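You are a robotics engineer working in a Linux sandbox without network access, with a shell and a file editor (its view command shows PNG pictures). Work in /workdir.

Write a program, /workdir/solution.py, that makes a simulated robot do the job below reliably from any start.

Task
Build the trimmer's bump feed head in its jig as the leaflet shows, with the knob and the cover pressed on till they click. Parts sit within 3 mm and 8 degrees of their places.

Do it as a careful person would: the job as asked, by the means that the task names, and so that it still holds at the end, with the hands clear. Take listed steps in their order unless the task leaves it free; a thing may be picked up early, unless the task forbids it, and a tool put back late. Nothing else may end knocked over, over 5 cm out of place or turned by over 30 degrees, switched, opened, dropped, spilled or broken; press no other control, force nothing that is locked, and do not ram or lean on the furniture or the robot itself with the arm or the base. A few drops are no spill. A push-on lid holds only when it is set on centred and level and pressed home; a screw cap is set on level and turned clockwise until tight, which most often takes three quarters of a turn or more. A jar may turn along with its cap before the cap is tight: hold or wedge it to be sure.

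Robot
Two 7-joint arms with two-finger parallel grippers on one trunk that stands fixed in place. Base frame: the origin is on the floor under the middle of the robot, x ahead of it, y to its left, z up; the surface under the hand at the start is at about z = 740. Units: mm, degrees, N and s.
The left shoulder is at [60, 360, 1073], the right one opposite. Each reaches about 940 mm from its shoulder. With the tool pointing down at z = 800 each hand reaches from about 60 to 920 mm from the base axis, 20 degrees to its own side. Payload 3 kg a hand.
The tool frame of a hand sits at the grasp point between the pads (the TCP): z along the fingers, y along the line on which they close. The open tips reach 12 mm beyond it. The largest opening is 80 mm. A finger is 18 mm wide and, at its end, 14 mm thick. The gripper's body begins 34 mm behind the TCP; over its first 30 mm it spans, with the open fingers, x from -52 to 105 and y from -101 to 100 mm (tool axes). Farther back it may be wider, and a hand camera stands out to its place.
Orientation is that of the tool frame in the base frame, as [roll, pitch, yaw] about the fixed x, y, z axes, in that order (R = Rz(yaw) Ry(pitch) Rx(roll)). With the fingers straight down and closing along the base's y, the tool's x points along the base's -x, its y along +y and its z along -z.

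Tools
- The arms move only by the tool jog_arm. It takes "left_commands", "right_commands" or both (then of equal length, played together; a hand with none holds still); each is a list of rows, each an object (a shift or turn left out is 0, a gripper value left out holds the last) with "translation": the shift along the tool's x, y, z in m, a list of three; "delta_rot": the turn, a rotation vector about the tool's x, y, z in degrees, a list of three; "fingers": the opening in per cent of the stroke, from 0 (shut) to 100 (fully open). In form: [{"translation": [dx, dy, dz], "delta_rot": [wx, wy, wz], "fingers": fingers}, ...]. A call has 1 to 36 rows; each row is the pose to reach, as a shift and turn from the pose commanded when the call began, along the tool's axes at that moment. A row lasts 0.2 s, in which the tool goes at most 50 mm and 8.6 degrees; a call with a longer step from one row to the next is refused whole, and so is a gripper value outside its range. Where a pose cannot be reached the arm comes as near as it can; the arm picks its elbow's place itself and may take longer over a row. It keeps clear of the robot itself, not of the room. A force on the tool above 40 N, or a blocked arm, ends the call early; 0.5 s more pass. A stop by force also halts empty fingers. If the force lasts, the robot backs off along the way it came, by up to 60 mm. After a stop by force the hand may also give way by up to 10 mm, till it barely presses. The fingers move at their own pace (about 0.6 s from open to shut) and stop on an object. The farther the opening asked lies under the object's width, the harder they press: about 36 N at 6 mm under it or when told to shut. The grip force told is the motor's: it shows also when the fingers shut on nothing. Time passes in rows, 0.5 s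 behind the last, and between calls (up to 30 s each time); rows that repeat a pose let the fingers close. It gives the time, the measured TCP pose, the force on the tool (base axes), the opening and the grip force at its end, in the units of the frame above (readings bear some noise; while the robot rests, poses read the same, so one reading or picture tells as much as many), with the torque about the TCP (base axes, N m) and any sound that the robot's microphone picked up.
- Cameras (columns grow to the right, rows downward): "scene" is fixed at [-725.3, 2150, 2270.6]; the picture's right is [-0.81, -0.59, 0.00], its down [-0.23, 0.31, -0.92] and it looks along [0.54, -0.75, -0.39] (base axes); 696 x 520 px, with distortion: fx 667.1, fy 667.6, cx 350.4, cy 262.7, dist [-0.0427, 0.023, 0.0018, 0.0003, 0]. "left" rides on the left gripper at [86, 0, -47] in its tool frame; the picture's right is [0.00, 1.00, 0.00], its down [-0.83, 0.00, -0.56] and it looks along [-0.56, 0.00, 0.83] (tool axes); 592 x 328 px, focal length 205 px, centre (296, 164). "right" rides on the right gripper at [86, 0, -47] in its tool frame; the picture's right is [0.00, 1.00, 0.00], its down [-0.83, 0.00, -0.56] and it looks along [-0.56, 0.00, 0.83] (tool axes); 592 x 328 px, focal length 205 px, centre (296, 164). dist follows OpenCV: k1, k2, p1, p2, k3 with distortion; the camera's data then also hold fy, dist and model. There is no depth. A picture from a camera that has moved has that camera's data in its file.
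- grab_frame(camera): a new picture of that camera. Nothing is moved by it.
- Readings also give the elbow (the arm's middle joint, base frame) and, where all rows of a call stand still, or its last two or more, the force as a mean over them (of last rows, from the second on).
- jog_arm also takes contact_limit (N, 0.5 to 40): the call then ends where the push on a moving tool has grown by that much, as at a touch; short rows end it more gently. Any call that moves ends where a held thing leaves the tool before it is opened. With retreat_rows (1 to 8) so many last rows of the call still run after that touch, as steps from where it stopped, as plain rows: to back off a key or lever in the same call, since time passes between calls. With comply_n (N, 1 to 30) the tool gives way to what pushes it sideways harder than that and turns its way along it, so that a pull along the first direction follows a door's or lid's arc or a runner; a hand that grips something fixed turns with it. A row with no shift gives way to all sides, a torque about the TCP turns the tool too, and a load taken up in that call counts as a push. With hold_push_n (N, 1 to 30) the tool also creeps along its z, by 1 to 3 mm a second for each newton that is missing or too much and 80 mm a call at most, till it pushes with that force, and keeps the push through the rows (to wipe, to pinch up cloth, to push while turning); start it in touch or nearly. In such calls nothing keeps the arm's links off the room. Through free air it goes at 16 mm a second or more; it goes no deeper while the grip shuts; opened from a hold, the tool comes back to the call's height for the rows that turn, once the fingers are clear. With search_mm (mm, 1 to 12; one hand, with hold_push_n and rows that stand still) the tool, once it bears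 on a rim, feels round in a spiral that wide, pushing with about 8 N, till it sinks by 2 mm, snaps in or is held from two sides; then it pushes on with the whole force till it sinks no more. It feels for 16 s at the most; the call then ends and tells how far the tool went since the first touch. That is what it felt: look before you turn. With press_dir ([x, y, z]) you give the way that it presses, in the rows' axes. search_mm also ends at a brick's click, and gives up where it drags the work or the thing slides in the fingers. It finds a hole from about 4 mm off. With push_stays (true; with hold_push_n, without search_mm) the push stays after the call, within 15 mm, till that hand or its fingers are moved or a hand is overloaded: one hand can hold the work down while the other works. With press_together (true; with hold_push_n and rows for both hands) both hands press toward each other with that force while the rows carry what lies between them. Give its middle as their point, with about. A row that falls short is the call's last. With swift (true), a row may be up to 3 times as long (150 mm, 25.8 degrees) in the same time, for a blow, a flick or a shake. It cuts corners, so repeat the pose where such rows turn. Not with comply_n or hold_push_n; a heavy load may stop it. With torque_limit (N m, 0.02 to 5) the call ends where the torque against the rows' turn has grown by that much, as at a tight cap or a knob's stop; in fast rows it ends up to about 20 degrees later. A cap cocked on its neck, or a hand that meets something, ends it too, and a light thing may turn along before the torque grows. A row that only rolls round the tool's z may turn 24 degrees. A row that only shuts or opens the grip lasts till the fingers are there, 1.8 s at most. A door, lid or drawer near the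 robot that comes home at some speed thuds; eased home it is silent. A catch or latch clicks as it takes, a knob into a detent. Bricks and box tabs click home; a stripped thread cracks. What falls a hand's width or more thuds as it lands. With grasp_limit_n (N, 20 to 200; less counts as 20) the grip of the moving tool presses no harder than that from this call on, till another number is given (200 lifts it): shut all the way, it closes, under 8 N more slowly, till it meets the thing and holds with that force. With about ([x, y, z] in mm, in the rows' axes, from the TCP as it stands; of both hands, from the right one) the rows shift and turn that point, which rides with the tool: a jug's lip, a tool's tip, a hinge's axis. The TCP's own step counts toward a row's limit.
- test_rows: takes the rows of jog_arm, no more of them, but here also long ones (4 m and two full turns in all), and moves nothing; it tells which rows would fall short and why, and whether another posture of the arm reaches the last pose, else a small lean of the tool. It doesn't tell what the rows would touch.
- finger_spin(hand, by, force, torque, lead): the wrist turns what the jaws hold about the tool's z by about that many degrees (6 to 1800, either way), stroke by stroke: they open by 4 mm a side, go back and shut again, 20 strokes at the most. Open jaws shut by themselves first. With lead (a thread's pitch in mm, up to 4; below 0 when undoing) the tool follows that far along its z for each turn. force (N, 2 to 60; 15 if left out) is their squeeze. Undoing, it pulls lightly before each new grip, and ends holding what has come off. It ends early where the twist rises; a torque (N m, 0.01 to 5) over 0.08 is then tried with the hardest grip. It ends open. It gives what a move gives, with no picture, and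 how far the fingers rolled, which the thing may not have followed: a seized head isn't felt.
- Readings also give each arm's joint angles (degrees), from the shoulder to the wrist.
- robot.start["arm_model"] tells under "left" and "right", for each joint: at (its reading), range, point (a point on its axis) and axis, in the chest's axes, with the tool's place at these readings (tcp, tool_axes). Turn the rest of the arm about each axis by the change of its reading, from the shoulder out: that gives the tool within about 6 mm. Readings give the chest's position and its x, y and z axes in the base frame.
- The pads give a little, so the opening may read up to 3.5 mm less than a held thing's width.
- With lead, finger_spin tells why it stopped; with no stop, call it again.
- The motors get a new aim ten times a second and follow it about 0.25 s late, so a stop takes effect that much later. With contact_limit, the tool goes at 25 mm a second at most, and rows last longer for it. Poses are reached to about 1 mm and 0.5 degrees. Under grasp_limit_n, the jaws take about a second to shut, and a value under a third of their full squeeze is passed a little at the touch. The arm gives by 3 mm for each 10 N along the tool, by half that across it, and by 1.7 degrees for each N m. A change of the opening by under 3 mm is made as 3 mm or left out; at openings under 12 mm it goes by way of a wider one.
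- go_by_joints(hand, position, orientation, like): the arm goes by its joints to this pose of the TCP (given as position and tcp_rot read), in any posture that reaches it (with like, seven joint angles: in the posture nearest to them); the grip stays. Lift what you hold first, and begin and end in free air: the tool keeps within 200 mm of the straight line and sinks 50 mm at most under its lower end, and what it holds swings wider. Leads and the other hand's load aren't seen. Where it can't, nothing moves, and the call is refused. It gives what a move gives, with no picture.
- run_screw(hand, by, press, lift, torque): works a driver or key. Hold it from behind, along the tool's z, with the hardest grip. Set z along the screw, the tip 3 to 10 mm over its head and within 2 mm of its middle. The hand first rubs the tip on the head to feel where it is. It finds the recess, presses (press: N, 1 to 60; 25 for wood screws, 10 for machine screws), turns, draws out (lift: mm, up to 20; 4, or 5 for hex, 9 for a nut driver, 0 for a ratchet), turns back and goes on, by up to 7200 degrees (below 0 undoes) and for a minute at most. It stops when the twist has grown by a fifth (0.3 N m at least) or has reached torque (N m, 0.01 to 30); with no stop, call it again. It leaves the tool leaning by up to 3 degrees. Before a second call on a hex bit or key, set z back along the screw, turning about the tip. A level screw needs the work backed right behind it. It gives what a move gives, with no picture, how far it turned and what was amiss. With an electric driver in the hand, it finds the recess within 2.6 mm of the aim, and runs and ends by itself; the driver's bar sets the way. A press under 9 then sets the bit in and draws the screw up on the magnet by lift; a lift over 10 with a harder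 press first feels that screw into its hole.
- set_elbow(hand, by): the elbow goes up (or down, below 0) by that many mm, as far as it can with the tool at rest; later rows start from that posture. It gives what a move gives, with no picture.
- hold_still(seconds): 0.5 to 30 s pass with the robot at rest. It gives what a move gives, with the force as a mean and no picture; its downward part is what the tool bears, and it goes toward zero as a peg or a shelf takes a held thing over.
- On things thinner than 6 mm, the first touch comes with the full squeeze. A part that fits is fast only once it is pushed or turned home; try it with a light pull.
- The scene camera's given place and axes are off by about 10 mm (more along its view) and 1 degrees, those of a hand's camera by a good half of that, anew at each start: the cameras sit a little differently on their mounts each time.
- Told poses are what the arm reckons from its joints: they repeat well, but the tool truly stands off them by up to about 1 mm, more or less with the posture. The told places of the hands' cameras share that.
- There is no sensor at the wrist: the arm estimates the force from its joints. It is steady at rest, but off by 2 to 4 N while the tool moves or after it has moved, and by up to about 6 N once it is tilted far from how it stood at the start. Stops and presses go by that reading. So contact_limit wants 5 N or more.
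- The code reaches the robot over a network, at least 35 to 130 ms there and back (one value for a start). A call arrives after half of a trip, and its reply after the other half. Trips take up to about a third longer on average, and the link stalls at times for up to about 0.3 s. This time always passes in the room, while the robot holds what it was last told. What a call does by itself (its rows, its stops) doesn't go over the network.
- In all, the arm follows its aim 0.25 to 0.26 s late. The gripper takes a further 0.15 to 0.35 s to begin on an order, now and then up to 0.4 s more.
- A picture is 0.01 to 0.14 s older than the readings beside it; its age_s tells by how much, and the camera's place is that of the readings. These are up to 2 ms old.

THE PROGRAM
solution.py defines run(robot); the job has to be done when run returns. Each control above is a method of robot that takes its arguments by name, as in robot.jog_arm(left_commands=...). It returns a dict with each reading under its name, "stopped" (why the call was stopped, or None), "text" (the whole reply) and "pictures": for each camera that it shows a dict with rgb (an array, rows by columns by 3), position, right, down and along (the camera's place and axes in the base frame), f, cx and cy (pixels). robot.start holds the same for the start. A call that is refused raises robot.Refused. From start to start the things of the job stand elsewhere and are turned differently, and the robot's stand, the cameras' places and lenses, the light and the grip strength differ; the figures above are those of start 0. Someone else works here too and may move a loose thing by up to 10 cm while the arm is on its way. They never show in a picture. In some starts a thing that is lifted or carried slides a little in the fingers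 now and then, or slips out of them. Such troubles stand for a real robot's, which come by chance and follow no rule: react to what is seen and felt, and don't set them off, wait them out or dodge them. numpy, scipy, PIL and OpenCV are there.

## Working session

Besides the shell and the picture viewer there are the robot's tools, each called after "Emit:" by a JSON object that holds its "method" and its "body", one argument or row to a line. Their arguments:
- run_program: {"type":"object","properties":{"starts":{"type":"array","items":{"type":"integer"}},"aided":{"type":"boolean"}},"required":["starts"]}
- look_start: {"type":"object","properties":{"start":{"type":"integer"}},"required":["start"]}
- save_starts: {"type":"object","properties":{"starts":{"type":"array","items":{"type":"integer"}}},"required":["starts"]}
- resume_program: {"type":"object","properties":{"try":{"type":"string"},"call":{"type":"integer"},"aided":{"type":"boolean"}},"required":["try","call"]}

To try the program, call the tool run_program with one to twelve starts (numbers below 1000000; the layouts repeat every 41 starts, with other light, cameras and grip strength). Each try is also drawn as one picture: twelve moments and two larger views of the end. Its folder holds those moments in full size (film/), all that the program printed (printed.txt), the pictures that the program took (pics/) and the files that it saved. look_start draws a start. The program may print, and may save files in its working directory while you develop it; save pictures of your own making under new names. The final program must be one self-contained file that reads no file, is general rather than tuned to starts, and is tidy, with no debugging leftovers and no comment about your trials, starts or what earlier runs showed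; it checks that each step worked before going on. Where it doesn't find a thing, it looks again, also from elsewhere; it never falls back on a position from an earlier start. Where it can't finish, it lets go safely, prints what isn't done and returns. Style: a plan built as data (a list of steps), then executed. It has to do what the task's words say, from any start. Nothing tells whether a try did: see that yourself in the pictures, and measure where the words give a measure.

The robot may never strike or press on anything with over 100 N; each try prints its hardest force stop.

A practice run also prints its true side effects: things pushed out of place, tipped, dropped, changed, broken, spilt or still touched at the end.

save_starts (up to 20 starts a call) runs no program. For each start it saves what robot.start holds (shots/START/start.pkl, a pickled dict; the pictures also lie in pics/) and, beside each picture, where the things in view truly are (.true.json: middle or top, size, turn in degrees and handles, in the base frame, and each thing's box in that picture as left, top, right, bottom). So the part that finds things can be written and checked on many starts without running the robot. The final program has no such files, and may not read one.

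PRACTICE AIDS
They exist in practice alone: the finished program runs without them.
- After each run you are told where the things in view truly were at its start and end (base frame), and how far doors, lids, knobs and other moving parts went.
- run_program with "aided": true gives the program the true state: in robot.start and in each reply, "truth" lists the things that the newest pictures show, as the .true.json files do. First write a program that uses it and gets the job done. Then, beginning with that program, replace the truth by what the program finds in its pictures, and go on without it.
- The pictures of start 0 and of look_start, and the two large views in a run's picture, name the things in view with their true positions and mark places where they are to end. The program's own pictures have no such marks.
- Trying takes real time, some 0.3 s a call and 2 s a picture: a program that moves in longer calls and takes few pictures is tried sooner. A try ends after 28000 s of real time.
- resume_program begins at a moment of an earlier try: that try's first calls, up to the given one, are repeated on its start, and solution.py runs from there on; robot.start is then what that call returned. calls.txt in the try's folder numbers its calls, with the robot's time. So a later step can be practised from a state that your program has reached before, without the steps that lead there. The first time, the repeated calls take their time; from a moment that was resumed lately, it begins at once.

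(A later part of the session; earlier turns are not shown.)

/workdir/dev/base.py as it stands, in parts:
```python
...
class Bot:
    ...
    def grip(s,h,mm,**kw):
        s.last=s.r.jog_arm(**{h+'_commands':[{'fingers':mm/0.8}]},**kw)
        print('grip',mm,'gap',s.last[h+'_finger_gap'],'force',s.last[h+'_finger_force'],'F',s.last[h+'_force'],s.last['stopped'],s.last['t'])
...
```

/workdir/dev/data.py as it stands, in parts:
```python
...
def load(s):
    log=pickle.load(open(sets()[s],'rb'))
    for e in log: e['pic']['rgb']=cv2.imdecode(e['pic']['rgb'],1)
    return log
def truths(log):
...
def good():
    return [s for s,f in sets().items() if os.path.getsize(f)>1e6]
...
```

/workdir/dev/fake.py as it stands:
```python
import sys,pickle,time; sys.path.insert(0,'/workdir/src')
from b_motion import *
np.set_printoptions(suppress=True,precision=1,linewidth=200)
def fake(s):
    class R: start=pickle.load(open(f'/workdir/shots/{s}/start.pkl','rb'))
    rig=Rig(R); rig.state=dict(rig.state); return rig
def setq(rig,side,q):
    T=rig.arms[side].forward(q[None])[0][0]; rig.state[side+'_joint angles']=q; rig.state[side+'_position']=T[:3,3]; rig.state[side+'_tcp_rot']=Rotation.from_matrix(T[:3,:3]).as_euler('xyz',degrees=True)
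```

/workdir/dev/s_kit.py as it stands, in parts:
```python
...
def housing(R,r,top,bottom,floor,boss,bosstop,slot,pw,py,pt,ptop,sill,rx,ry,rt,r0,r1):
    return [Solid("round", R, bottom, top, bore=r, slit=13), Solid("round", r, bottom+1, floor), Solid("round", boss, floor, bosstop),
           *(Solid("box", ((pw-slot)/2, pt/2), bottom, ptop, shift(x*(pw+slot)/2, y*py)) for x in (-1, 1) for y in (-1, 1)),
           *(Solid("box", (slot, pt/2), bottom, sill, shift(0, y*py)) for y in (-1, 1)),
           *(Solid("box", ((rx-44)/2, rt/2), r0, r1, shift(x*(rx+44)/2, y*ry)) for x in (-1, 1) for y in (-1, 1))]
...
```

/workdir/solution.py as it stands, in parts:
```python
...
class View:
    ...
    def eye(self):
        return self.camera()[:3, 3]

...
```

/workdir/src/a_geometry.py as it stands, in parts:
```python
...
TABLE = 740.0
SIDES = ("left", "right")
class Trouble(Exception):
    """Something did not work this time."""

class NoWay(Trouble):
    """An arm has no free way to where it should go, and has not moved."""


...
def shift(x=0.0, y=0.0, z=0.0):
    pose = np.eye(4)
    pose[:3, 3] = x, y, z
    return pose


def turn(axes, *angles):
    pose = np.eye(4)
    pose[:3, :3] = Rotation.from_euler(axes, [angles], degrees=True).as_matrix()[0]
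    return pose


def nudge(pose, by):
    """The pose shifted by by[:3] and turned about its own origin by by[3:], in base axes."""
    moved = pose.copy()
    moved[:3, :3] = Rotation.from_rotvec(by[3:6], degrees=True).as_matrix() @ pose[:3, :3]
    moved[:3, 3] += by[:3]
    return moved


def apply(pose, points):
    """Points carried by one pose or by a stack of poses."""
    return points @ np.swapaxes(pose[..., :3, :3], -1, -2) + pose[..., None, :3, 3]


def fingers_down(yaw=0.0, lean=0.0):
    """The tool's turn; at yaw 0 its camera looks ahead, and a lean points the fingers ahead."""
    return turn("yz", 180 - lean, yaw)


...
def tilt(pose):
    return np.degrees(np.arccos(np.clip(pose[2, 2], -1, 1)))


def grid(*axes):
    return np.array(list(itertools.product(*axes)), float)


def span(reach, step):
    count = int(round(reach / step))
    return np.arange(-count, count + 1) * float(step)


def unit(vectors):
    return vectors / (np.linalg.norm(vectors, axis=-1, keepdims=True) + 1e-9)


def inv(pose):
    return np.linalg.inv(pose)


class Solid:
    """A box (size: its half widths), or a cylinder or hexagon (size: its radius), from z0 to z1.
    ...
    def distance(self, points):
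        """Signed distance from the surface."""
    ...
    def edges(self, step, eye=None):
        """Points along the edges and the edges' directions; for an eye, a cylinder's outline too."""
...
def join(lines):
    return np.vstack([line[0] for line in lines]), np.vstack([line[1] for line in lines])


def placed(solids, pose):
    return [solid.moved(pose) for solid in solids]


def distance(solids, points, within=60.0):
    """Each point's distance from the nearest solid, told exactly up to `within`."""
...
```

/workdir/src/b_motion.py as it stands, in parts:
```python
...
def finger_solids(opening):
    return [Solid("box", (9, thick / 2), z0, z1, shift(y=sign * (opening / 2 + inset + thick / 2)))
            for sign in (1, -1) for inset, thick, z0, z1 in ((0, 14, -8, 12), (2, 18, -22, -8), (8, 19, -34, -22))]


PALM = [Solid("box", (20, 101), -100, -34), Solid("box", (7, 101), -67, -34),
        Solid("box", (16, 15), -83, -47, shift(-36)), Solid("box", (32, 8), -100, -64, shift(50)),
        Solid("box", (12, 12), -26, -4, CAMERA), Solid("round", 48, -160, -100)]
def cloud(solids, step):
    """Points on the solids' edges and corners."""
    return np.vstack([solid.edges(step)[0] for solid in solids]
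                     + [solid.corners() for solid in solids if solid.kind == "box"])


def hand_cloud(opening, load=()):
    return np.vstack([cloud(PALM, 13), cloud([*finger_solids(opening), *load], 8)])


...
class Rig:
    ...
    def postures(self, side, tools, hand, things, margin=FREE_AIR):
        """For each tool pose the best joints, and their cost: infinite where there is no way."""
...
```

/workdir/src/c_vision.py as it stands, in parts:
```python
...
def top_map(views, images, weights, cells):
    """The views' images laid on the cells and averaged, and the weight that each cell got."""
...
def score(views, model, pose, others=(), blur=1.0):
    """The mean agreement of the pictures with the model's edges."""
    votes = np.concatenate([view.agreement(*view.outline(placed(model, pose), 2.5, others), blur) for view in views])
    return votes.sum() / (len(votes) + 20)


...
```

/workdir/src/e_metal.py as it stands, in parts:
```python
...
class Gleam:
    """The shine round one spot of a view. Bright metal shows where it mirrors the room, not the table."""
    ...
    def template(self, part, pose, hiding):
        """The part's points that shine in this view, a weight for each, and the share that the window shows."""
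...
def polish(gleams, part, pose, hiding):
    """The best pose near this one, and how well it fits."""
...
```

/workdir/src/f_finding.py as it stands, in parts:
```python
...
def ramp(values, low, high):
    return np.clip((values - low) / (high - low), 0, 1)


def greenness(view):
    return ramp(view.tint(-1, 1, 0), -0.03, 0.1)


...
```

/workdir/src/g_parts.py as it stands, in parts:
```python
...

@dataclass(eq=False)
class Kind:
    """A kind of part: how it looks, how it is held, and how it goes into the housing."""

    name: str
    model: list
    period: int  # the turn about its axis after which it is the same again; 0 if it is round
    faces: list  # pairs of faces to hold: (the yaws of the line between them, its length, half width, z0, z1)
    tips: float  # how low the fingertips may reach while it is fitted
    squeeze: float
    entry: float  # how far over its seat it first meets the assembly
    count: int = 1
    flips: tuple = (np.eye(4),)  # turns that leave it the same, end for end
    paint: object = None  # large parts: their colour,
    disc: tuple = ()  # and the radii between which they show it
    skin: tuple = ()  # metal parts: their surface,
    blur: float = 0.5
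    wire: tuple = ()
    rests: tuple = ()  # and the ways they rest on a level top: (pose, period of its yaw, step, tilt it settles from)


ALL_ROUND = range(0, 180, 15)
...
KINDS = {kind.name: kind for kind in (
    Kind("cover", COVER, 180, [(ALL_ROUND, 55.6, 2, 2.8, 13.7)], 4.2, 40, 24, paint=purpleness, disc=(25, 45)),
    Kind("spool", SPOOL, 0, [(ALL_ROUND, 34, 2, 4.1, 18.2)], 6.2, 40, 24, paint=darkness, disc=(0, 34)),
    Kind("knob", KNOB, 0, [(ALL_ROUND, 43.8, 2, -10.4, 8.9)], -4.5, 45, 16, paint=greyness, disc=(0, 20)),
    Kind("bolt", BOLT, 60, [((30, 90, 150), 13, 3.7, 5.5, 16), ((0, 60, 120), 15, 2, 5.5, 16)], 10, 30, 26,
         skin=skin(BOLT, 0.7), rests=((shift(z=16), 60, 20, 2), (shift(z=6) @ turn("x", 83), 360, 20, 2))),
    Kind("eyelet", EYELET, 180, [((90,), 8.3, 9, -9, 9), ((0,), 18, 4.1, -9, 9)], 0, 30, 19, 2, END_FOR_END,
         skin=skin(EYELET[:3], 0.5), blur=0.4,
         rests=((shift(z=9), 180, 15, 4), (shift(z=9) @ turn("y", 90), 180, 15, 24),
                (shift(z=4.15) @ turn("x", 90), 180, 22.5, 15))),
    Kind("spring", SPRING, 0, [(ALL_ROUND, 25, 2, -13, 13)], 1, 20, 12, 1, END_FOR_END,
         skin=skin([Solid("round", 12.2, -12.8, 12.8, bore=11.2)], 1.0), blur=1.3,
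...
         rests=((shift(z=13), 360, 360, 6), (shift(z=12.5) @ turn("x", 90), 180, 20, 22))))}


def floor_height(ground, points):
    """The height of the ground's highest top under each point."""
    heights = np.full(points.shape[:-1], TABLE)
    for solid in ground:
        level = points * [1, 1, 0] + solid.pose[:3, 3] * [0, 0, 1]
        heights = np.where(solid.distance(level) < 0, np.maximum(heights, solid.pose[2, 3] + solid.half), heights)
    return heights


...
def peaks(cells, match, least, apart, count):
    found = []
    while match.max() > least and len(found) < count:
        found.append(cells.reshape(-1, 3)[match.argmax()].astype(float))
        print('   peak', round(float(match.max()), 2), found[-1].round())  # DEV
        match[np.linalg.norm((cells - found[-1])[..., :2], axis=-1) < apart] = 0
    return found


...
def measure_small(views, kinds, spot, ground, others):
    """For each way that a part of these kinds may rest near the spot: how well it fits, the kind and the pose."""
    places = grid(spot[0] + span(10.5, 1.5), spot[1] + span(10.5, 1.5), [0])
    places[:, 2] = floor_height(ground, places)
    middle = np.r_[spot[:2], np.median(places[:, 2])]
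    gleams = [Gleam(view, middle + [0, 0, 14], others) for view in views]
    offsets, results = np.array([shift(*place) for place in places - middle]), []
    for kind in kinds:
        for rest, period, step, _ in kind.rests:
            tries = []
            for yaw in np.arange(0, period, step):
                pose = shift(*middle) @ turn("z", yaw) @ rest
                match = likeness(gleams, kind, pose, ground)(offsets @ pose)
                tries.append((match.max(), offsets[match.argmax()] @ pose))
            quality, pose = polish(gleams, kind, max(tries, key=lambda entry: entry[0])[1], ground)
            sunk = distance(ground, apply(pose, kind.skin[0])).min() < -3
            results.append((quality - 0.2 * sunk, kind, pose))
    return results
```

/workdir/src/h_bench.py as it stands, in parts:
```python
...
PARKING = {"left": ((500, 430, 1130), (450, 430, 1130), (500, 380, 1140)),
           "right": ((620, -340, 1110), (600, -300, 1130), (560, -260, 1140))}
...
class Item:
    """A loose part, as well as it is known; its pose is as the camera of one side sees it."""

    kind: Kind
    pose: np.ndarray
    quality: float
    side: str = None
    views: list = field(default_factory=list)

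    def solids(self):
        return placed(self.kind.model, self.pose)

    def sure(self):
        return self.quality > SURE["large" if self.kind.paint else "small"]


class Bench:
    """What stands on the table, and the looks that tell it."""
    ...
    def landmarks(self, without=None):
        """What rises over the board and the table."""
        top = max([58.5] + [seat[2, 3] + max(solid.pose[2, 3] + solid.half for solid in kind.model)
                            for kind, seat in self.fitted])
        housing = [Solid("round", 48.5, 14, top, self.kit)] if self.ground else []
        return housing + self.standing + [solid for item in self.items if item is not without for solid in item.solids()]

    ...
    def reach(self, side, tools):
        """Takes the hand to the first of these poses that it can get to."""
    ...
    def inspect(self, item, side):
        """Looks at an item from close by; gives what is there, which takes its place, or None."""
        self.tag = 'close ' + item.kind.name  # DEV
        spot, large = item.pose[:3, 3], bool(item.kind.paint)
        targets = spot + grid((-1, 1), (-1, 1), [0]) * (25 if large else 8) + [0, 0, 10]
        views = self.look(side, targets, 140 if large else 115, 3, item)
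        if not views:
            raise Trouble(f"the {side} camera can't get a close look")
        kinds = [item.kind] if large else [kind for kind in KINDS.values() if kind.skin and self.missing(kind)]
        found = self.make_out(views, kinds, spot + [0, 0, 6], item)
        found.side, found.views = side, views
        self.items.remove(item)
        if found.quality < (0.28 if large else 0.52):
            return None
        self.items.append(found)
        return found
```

```bash
cd /workdir && python3 - <<'E'
p='/workdir/src/g_parts.py'; t=open(p).read()
a=t.index('@dataclass(eq=False)\nclass Kind'); b=t.index('def floor_height')
t=t[:a]+'''@dataclass
class Faces:
    """Two opposite faces by which a part is held."""

    yaws: tuple  # the directions of the line between them
    width: float
    half: float  # half their breadth
    heights: tuple
    slant: float = 0  # so held, the part may be let go with this much tilt, and settles upright


@dataclass(eq=False)
class Kind:
    """A kind of part: how it looks and how it is held."""

    name: str
    model: list
    period: int  # the turn about its axis after which it is the same again; 0 if it is round
    faces: list  # it is fitted by the first of these
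    tips: float  # how low the fingertips may reach while it is fitted
    squeeze: float
    count: int = 1
    flips: tuple = (np.eye(4),)  # turns that leave it the same, end for end
    paint: object = None  # a large part's colour,
    disc: tuple = ()  # and the radii between which it shows
    skin: tuple = ()  # a metal part's surface,
    blur: float = 0.5
    wire: tuple = ()  # its coils,
    rests: tuple = ()  # and the ways it rests on a level top: a pose, and the yaws to try


ALL_ROUND = range(0, 180, 15)
END_FOR_END = (np.eye(4), turn("y", 180))
KINDS = {kind.name: kind for kind in (
    Kind("cover", COVER, 180, [Faces(ALL_ROUND, 55.6, 2, (2.8, 13.7))], 4.2, 45, paint=purpleness, disc=(25, 45)),
    Kind("spool", SPOOL, 0, [Faces(ALL_ROUND, 34, 2, (4.1, 18.2))], 6.2, 40, paint=darkness, disc=(0, 34)),
    Kind("knob", KNOB, 0, [Faces(ALL_ROUND, 43.8, 2, (-10.4, 8.9))], -4.5, 45, paint=greyness, disc=(0, 20)),
    Kind("bolt", BOLT, 60, [Faces((30, 90, 150), 13, 3.7, (5.5, 16)), Faces((0, 60, 120), 14.5, 2, (5.5, 16), 2)], 10, 30,
         skin=skin(BOLT, 0.7),
         rests=((shift(z=16), range(0, 60, 20)), (shift(z=6) @ turn("x", 83), range(0, 360, 20)))),
    Kind("eyelet", EYELET, 180, [Faces((90,), 8.3, 9, (-9, 9), 24), Faces((0,), 18, 4.1, (-9, 9), 15)], 0, 30,
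         count=2, flips=END_FOR_END, skin=skin(EYELET[:3], 0.5), blur=0.4,
         rests=((shift(z=9), range(0, 180, 15)), (shift(z=9) @ turn("y", 90), range(0, 180, 15)),
                (shift(z=4.15) @ turn("x", 90), range(0, 180, 18)))),
    Kind("spring", SPRING, 0, [Faces(ALL_ROUND, 25, 2, (-13, 13), 20)], 0, 20, flips=END_FOR_END,
         skin=skin([Solid("round", 12.2, -12.8, 12.8, bore=11.2)], 1.0), blur=1.3,
         wire=join([Solid("round", 11.6, z - 2.4, z + 2.4).edges(2) for z in (-9.6, 0, 9.6)]),
         rests=((shift(z=13), (0,)), (shift(z=12.5) @ turn("x", 90), range(0, 180, 20)))))}


def lowest(kind, pose):
    return apply(pose, cloud(kind.model, 3))[:, 2].min()


'''+t[b:]
t=t.replace('''        for rest, period, step, _ in kind.rests:
            tries = []
            for yaw in np.arange(0, period, step):''','''        for rest, yaws in kind.rests:
            tries = []
            for yaw in yaws:''')
open(p,'w').write(t)
p='/workdir/src/h_bench.py'; t=open(p).read()
t=t.replace('''        found.side, found.views = side, views
''','''        found.side, found.views = side, views
        if not large:
            floor = floor_height(self.ground, found.pose[None, :3, 3])[0] + self.housing[side][2, 3] - self.kit[2, 3]
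            found.pose[2, 3] += np.clip(floor - lowest(found.kind, found.pose), -2.5, 2.5)
''')
t+='''
    def confirm(self, item, view):
        """How far a last view corrects the item's place; it may also show that the item is gone."""
        kind, spot, others = item.kind, item.pose[:3, 3], self.landmarks(item)
        if kind.paint:
            there = score([view], kind.model, item.pose, others + self.ground) > 0.15
            print('   confirm', round(score([view], kind.model, item.pose, others + self.ground), 2))  # DEV
            pose = fit([*item.views, view], kind.model, item.pose, (0, 1, 2), (2, 1.5), others + self.ground)
        else:
            gleams = [Gleam(each, spot, others) for each in (*item.views, view)]
            there = (gleams[-1].template(kind, item.pose, self.ground)[2] < 0.5
                     or polish(gleams[-1:], kind, item.pose, self.ground)[0] > 0.35)
            print('   confirm', round(gleams[-1].template(kind, item.pose, self.ground)[2], 2), round(polish(gleams[-1:], kind, item.pose, self.ground)[0], 2))  # DEV
            pose = polish(gleams, kind, item.pose, self.ground)[1]
            pose[2, 3] = spot[2]
        if not there:
            raise Moved(f"the {kind.name} is no longer where it was")
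        return pose[:3, 3] - spot

    def free_spots(self, item):
        """Level places with room all round to stand an item on, well within both arms' reach."""
        radius = np.linalg.norm(cloud(item.kind.model, 3)[:, :2], axis=1).max()
        spots = apply(self.kit, grid(np.arange(-220, 130, 20), span(220, 20), [0]))
        rings = spots[:, None] + (radius + 8) * unit(grid((-1, 0, 1), (-1, 0, 1), [0]))
        floors = floor_height(self.ground, rings)
        green, _ = top_map(self.overview, [greenness(view) for view in self.overview],
                           [1 - view.blocked for view in self.overview], rings)
        spots[:, 2] = floors[:, 0]
        room = distance(self.landmarks(item) + self.ground[1:], spots + [0, 0, 12], 150.0) - radius
        sound = (np.ptp(floors, axis=1) < 1) & ((floors[:, 0] > TABLE) | (green.min(1) > 0.7)) & (room > 14)
        wide = distance(self.landmarks(item), spots + [0, 0, 12], 130.0)
        merit = sound * (20 + wide / 25 + np.minimum(room, 40) / 15 - np.hypot(spots[:, 0] - 570, spots[:, 1]) / 70)
        return peaks(spots, merit, 0, 50, 6)
'''
open(p,'w').write(t)
p='/workdir/src/a_geometry.py'; t=open(p).read()
t=t.replace('''class NoWay(''','''class Moved(Trouble):
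    """A part is not where it was last seen."""


class NoWay(''')
open(p,'w').write(t)
p='/workdir/src/g_parts.py'; t=open(p).read()
t=t.replace("        print('   peak', round(float(match.max()), 2), found[-1].round())  # DEV\n","        match.ndim > 1 and print('   peak', round(float(match.max()), 2), found[-1].round())  # DEV\n")
open(p,'w').write(t)
E
cat > src/i_grips.py <<'E'
from h_bench import *  # DEV


# ---------------------------------------------------------------- choosing grips

HOVER = 45.0
BODY = cloud(PALM, 13)
SWEPT_BODY = np.vstack([BODY, BODY - [0, 0, HOVER]])


@dataclass
class Grip:
    hold: np.ndarray  # the part's pose in the tool frame
    tool: np.ndarray  # the tool's pose as it takes the part
    width: float
    slant: np.ndarray  # the part's turn as it is let go
    cost: float

    @property
    def opening(self):
        return self.width + (10 if self.width < 20 else 14)


@dataclass
class Move:
    """Taking a part with one grip, and bringing it to its seat or to a spot where it stands upright."""

    cost: float
    side: str = None
    grip: Grip = None
    goal: np.ndarray = None
    joints: tuple = ()
    fitting: bool = False


def pad_place(faces, axes, floors):
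    """Where a tool with these axes has most of the faces under its pads, its tips over the floors, and how much."""
    middle, along = np.array([0, 0, np.mean(faces.heights)]), span(10, 1)
    depth = np.full(len(along), -3.0)
    for up, level in floors:
        rise, _, sink = up @ axes
        depth = np.minimum(depth, (up @ middle + along * rise - 9 * abs(rise) - level) / -sink - 12)
    origins = middle + along[:, None] * axes[:, 0] + depth[:, None] * axes[:, 2]
    face = grid(np.linspace(-faces.half, faces.half, 5), np.linspace(*faces.heights, 14))
    face = face @ np.array([np.cross(axes[:, 1], [0, 0, 1]), [0, 0, 1]])
    x, _, z = np.moveaxis((face - origins[:, None]) @ axes, -1, 0)
    covered = ramp(np.minimum(9.5 - np.abs(x), np.minimum(12.5 - z, z + 6.5)), 0, 2).mean(1) * np.ptp(faces.heights)
    best = np.argmax(covered - 0.04 * np.abs(along))
    return origins[best], covered[best]


def grips(item, fitting):
    """All the ways to hold the item for fitting it, or for standing it upright elsewhere."""
    kind, found, bottom = item.kind, [], lowest(item.kind, item.pose)
    lying = 45 < tilt(item.pose) < 135
    for flip, faces in itertools.product(kind.flips, kind.faces[:1] if fitting else kind.faces):
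        pose = item.pose @ flip
        if tilt(pose) > (45 if fitting else 135):
            continue
        for yaw, lean, share in grid(np.r_[faces.yaws, np.add(faces.yaws, 180)] - 90,
                                     span(30, 5) if fitting else span(70, 2.5 if lying else 10),
                                     (0, 0.5, 0.75, 1) if lying else (0,)):
            tool = fingers_down(yaw, lean)
            way = pose[2, :3] @ tool[:3, :3]
            if way[2] > -0.5 or abs(way[1]) > (0.2 if lying else 0.5):
                continue
            slant = nudge(np.eye(4), np.r_[0, 0, 0, tool[:3, 1] * np.sign(lean) * share * faces.slant])
            foot = lowest(kind, slant)
            goal_floor = (slant[2, :3], kind.tips if fitting or kind.paint else foot + 2.5)
            tool[:3, 3], covered = pad_place(faces, tool[:3, :3], [(pose[2, :3], bottom + 1.4 - pose[2, 3]), goal_floor])
            headroom = np.inf if fitting else apply(slant @ tool, BODY)[:, 2].min() - foot
            if covered > 2.5 and headroom > -8:
                cost = 10 / covered + 2.5 * share ** 2 + (lean / (15 if fitting else 45)) ** 2 + 3 * ramp(headroom, 10, 2)
                found.append(Grip(inv(tool), pose @ tool, faces.width, slant, cost))
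    return found


def tool_costs(bench, side, tools, openings, item, fingers=True):
    """The best joints for each tool pose near the table, and its cost."""
    things = bench.things(item)
    _, first, back = np.unique(np.c_[tools.reshape(-1, 16) * ([20, 20, 20, 1] * 4), openings].round(), True, True, axis=0)
    joints, costs = bench.rig.postures(side, tools[first], SWEPT_BODY, things, 3.5)
    for opening in set(openings) if fingers else ():
        same = np.isfinite(costs) & (openings[first] == opening)
        tips = cloud(finger_solids(opening), 6)
        points = apply(tools[first][same], np.vstack([tips, tips - [0, 0, 20]]))
        touching = distance(things, points).min(1, initial=60) < 0.2
        room = distance(things, points + [0, 0, 3]).min(1, initial=60)
        costs[same] += np.where(touching | (room < 1.8), np.inf, 4 * np.exp((1.8 - np.maximum(room, 0)) / 1.5))
    return joints[back.ravel()], costs[back.ravel()]


def best_goal(bench, side, item, choices, goals, fitting):
    """For each grip the best of the goals: its cost, the part's pose there and the joints."""
    if fitting:
        poses = np.array([goals] * len(choices))
    else:
        poses = np.array([goals @ shift(z=-lowest(item.kind, grip.slant)) @ grip.slant for grip in choices])
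    tools = poses @ np.array([inv(grip.hold) for grip in choices])[:, None]
    openings = np.repeat([grip.opening for grip in choices], len(goals))
    joints, costs = tool_costs(bench, side, tools.reshape(-1, 4, 4), openings, item, not fitting)
    costs = costs.reshape(len(choices), -1) + (0 if fitting else np.linspace(0, 1.5, len(goals)))
    return [(costs[k, best], poses[k, best], joints[k * len(goals) + best]) for k, best in enumerate(costs.argmin(1))]


def spot_goals(bench, item):
    return np.array([shift(*spot) @ turn("z", yaw) for spot in bench.free_spots(item) for yaw in range(0, 360, 30)])


def best_move(bench, side, item, goals, fitting):
    choices, best = grips(item, fitting), Move(np.inf)
    if not choices or not len(goals):
        return best
    joints, costs = tool_costs(bench, side, np.array([grip.tool for grip in choices]),
                               np.array([grip.opening for grip in choices]), item)
    costs += [grip.cost for grip in choices]
    order = np.argsort(costs)[:min(np.isfinite(costs).sum(), 400 if fitting else 60)]
    for batch in np.array_split(order, max(len(order) // 12, 1)):
        if not len(batch) or costs[batch[0]] + 1 > best.cost:
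            break
        ends = best_goal(bench, side, item, [choices[k] for k in batch], goals, fitting)
        for k, (cost, goal, posture) in zip(batch, ends):
            if costs[k] + cost < best.cost:
                best = Move(costs[k] + cost, side, choices[k], goal, (joints[k], posture), fitting)
    return best


def choose_move(bench, item, seat, sides):
    """The best way to the seat for one of these arms; failing a good one, the way to a better place to take it from."""
    def best(fitting):
        moves = []
        for side in sides:
            seats = [bench.housing[side] @ seat @ turn("z", yaw) for yaw in range(0, 360, item.kind.period or 20)]
            moves.append(best_move(bench, side, item, np.array(seats) if fitting else spot_goals(bench, item), fitting))
            moves[-1].cost += 2.5 * (side != item.side)
            print('   move', side, 'fit' if fitting else 'stage', round(moves[-1].cost, 1))  # DEV
            if moves[-1].cost < 7:
                break
        return min(moves, key=lambda move: move.cost)

    move = best(True)
    if move.cost > 11 and not (item.stood and np.isfinite(move.cost)):
        other = best(False)
        move = other if other.cost + 4 < move.cost else move
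    if np.isinf(move.cost):
        raise Trouble(f"no grip is found for the {item.kind.name}")
    return move
E
sed -i 's/^    views: list = field(default_factory=list)/    views: list = field(default_factory=list)\n    stood: bool = False  # whether a hand has stood it there/; s/found.side, found.views = side, views/found.side, found.views, found.stood = side, views, item.stood/' src/h_bench.py
cat > dev/t_grips.py <<'E'
from fake import *
from i_grips import *
import json,glob,data
def truth(s):
    th={}
    for f in glob.glob(f'/workdir/shots/{s}/pics/*.true.json'):
        for t in json.load(open(f))['things']: th[(t['name'],tuple(t['centre']))]=t
    return list(th.values())
LEAF={}
for s in data.good():
    L=data.truths(data.load(s))['leaflet']; LEAF[s%41]=L
def part_pose(t):
    n=t['name'].split()[-1]; c=shift(*t['centre']); h=t['foot_top_z'][1]-t['foot_top_z'][0]
    if n in('bolt','spring') and t['tilt']>45: return c@turn('z',t['yaw']+(0 if n=='spring' else 0))@turn('x',t['tilt'])
    if n=='eyelet' and t['tilt']==90: return c@turn('z',t['yaw']+90)@(turn('y',90) if h>15 else turn('x',90))
    return c@turn('z',t['yaw']+90)@turn('x',t['tilt'] if t['tilt']<45 else 0)
def bench_for(s):
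    rig=fake(s); b=Bench(rig); T=truth(s); H=[t for t in T if 'housing' in t['name']][0]
    b.kit=shift(*H['centre'][:2],740)@turn('z',H['yaw']+90); b.housing={x:b.kit for x in SIDES}; b.ground=placed(BOARD+FIXTURES,b.kit); b.unseen=[]
    L=LEAF.get(s) or next((t for t in T if 'leaflet' in t['name']),None)
    b.leaflet=shift(*L['centre'][:2],740)@turn('z',L['yaw']+90)@shift(-96.5) if L else b.kit@shift(170,10)
    b.standing=placed(LEAFLET,b.leaflet)+[Solid('box',np.maximum(np.array([98,130])-i,50),0,h,b.kit@shift(0,-440)) for i,h in((0,65),(25,100),(45,132))]
    b.items=[Item(KINDS[n],part_pose(t),1.) for t in T for n in [t['name'].split()[-1]] if n in KINDS]
    for side in SIDES:
        q,c=rig.postures(side,(shift(*PARKING[side][0])@fingers_down())[None],hand_cloud(80),[]); setq(rig,side,q[0])
    return b
SEAT=dict(bolt=shift(z=31),eyelet=shift(0,44.5,49),spring=shift(z=43),spool=shift(z=51.5),knob=shift(z=68.7),cover=shift(z=57.3))
import h_bench,i_grips
h_bench.top_map=lambda v,a,b,c:(np.ones(c.shape[:-1]),0)
i_grips.print=lambda *a:None
def lean(T): return round(np.degrees(np.arctan2(T[2,0],-T[2,2])))
if __name__=='__main__':
  for s in map(int,sys.argv[1:]):
    b=bench_for(s); out=[]
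    for n in SEAT:
        for it in [i for i in b.items if i.kind.name==n]:
            t0=time.time(); it.side='left' if it.pose[1,3]>b.kit[1,3]/2 else 'right'; sides=sorted(SIDES,key=lambda x:x!=it.side); txt=n
            for _ in range(2):
              try:
                m=choose_move(b,it,SEAT[n],sides); txt+=f" {m.side[0]}{'F' if m.fitting else 'S'} c{m.cost:.1f} l{lean(m.grip.tool)}"
                if m.fitting: break
                txt+=f">{lean(m.goal@inv(m.grip.hold))} r{tilt(m.grip.slant):.0f} @{m.goal[:3,3].round().astype(int)}"
                it.pose=m.goal@inv(m.grip.slant); it.stood=True
              except Trouble as e: txt+=' NONE!!!'; break
            out.append(txt+f" {time.time()-t0:.0f}s"); b.items.remove(it)
    print(s,' | '.join(out),flush=True)
E
cd dev && python3 t_grips.py 0 1 2 5
```

```text
0 bolt rF c2.1 l0 0s | eyelet rF c1.8 l0 0s | eyelet rF c4.2 l0 0s | spring NONE!!! 0s | spool rF c3.6 l0 1s | knob rF c1.3 l0 0s | cover rF c1.8 l0 1s
1 bolt NONE!!! 0s | eyelet rF c3.0 l10 0s | eyelet NONE!!! 0s | spring rF c1.2 l-5 0s | spool NONE!!! 1s | knob rF c1.3 l5 0s | cover rF c2.3 l0 1s
2 bolt rF c2.5 l0 0s | eyelet rF c5.4 l-20 0s | eyelet rS c10.3 l-30>-30 r0 @[565   0 749] rF c4.4 l0 0s | spring NONE!!! 0s | spool rF c4.2 l1 1s | knob rF c1.3 l16 0s | cover rF c1.9 l0 1s
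5 bolt rF c2.2 l0 0s | eyelet rS c9.4 l50>-29 r11 @[425 -90 750] rF c1.7 l0 2s | eyelet rF c4.2 l0 0s | spring rS c12.8 l40>-30 r20 @[445 150 756] rF c3.7 l0 1s | spool rS c6.6 l44>60 r0 @[ 465 -130  758] rF c3.8 l0 2s | knob rF c3.5 l0 1s | cover rF c2.6 l1 0s
```

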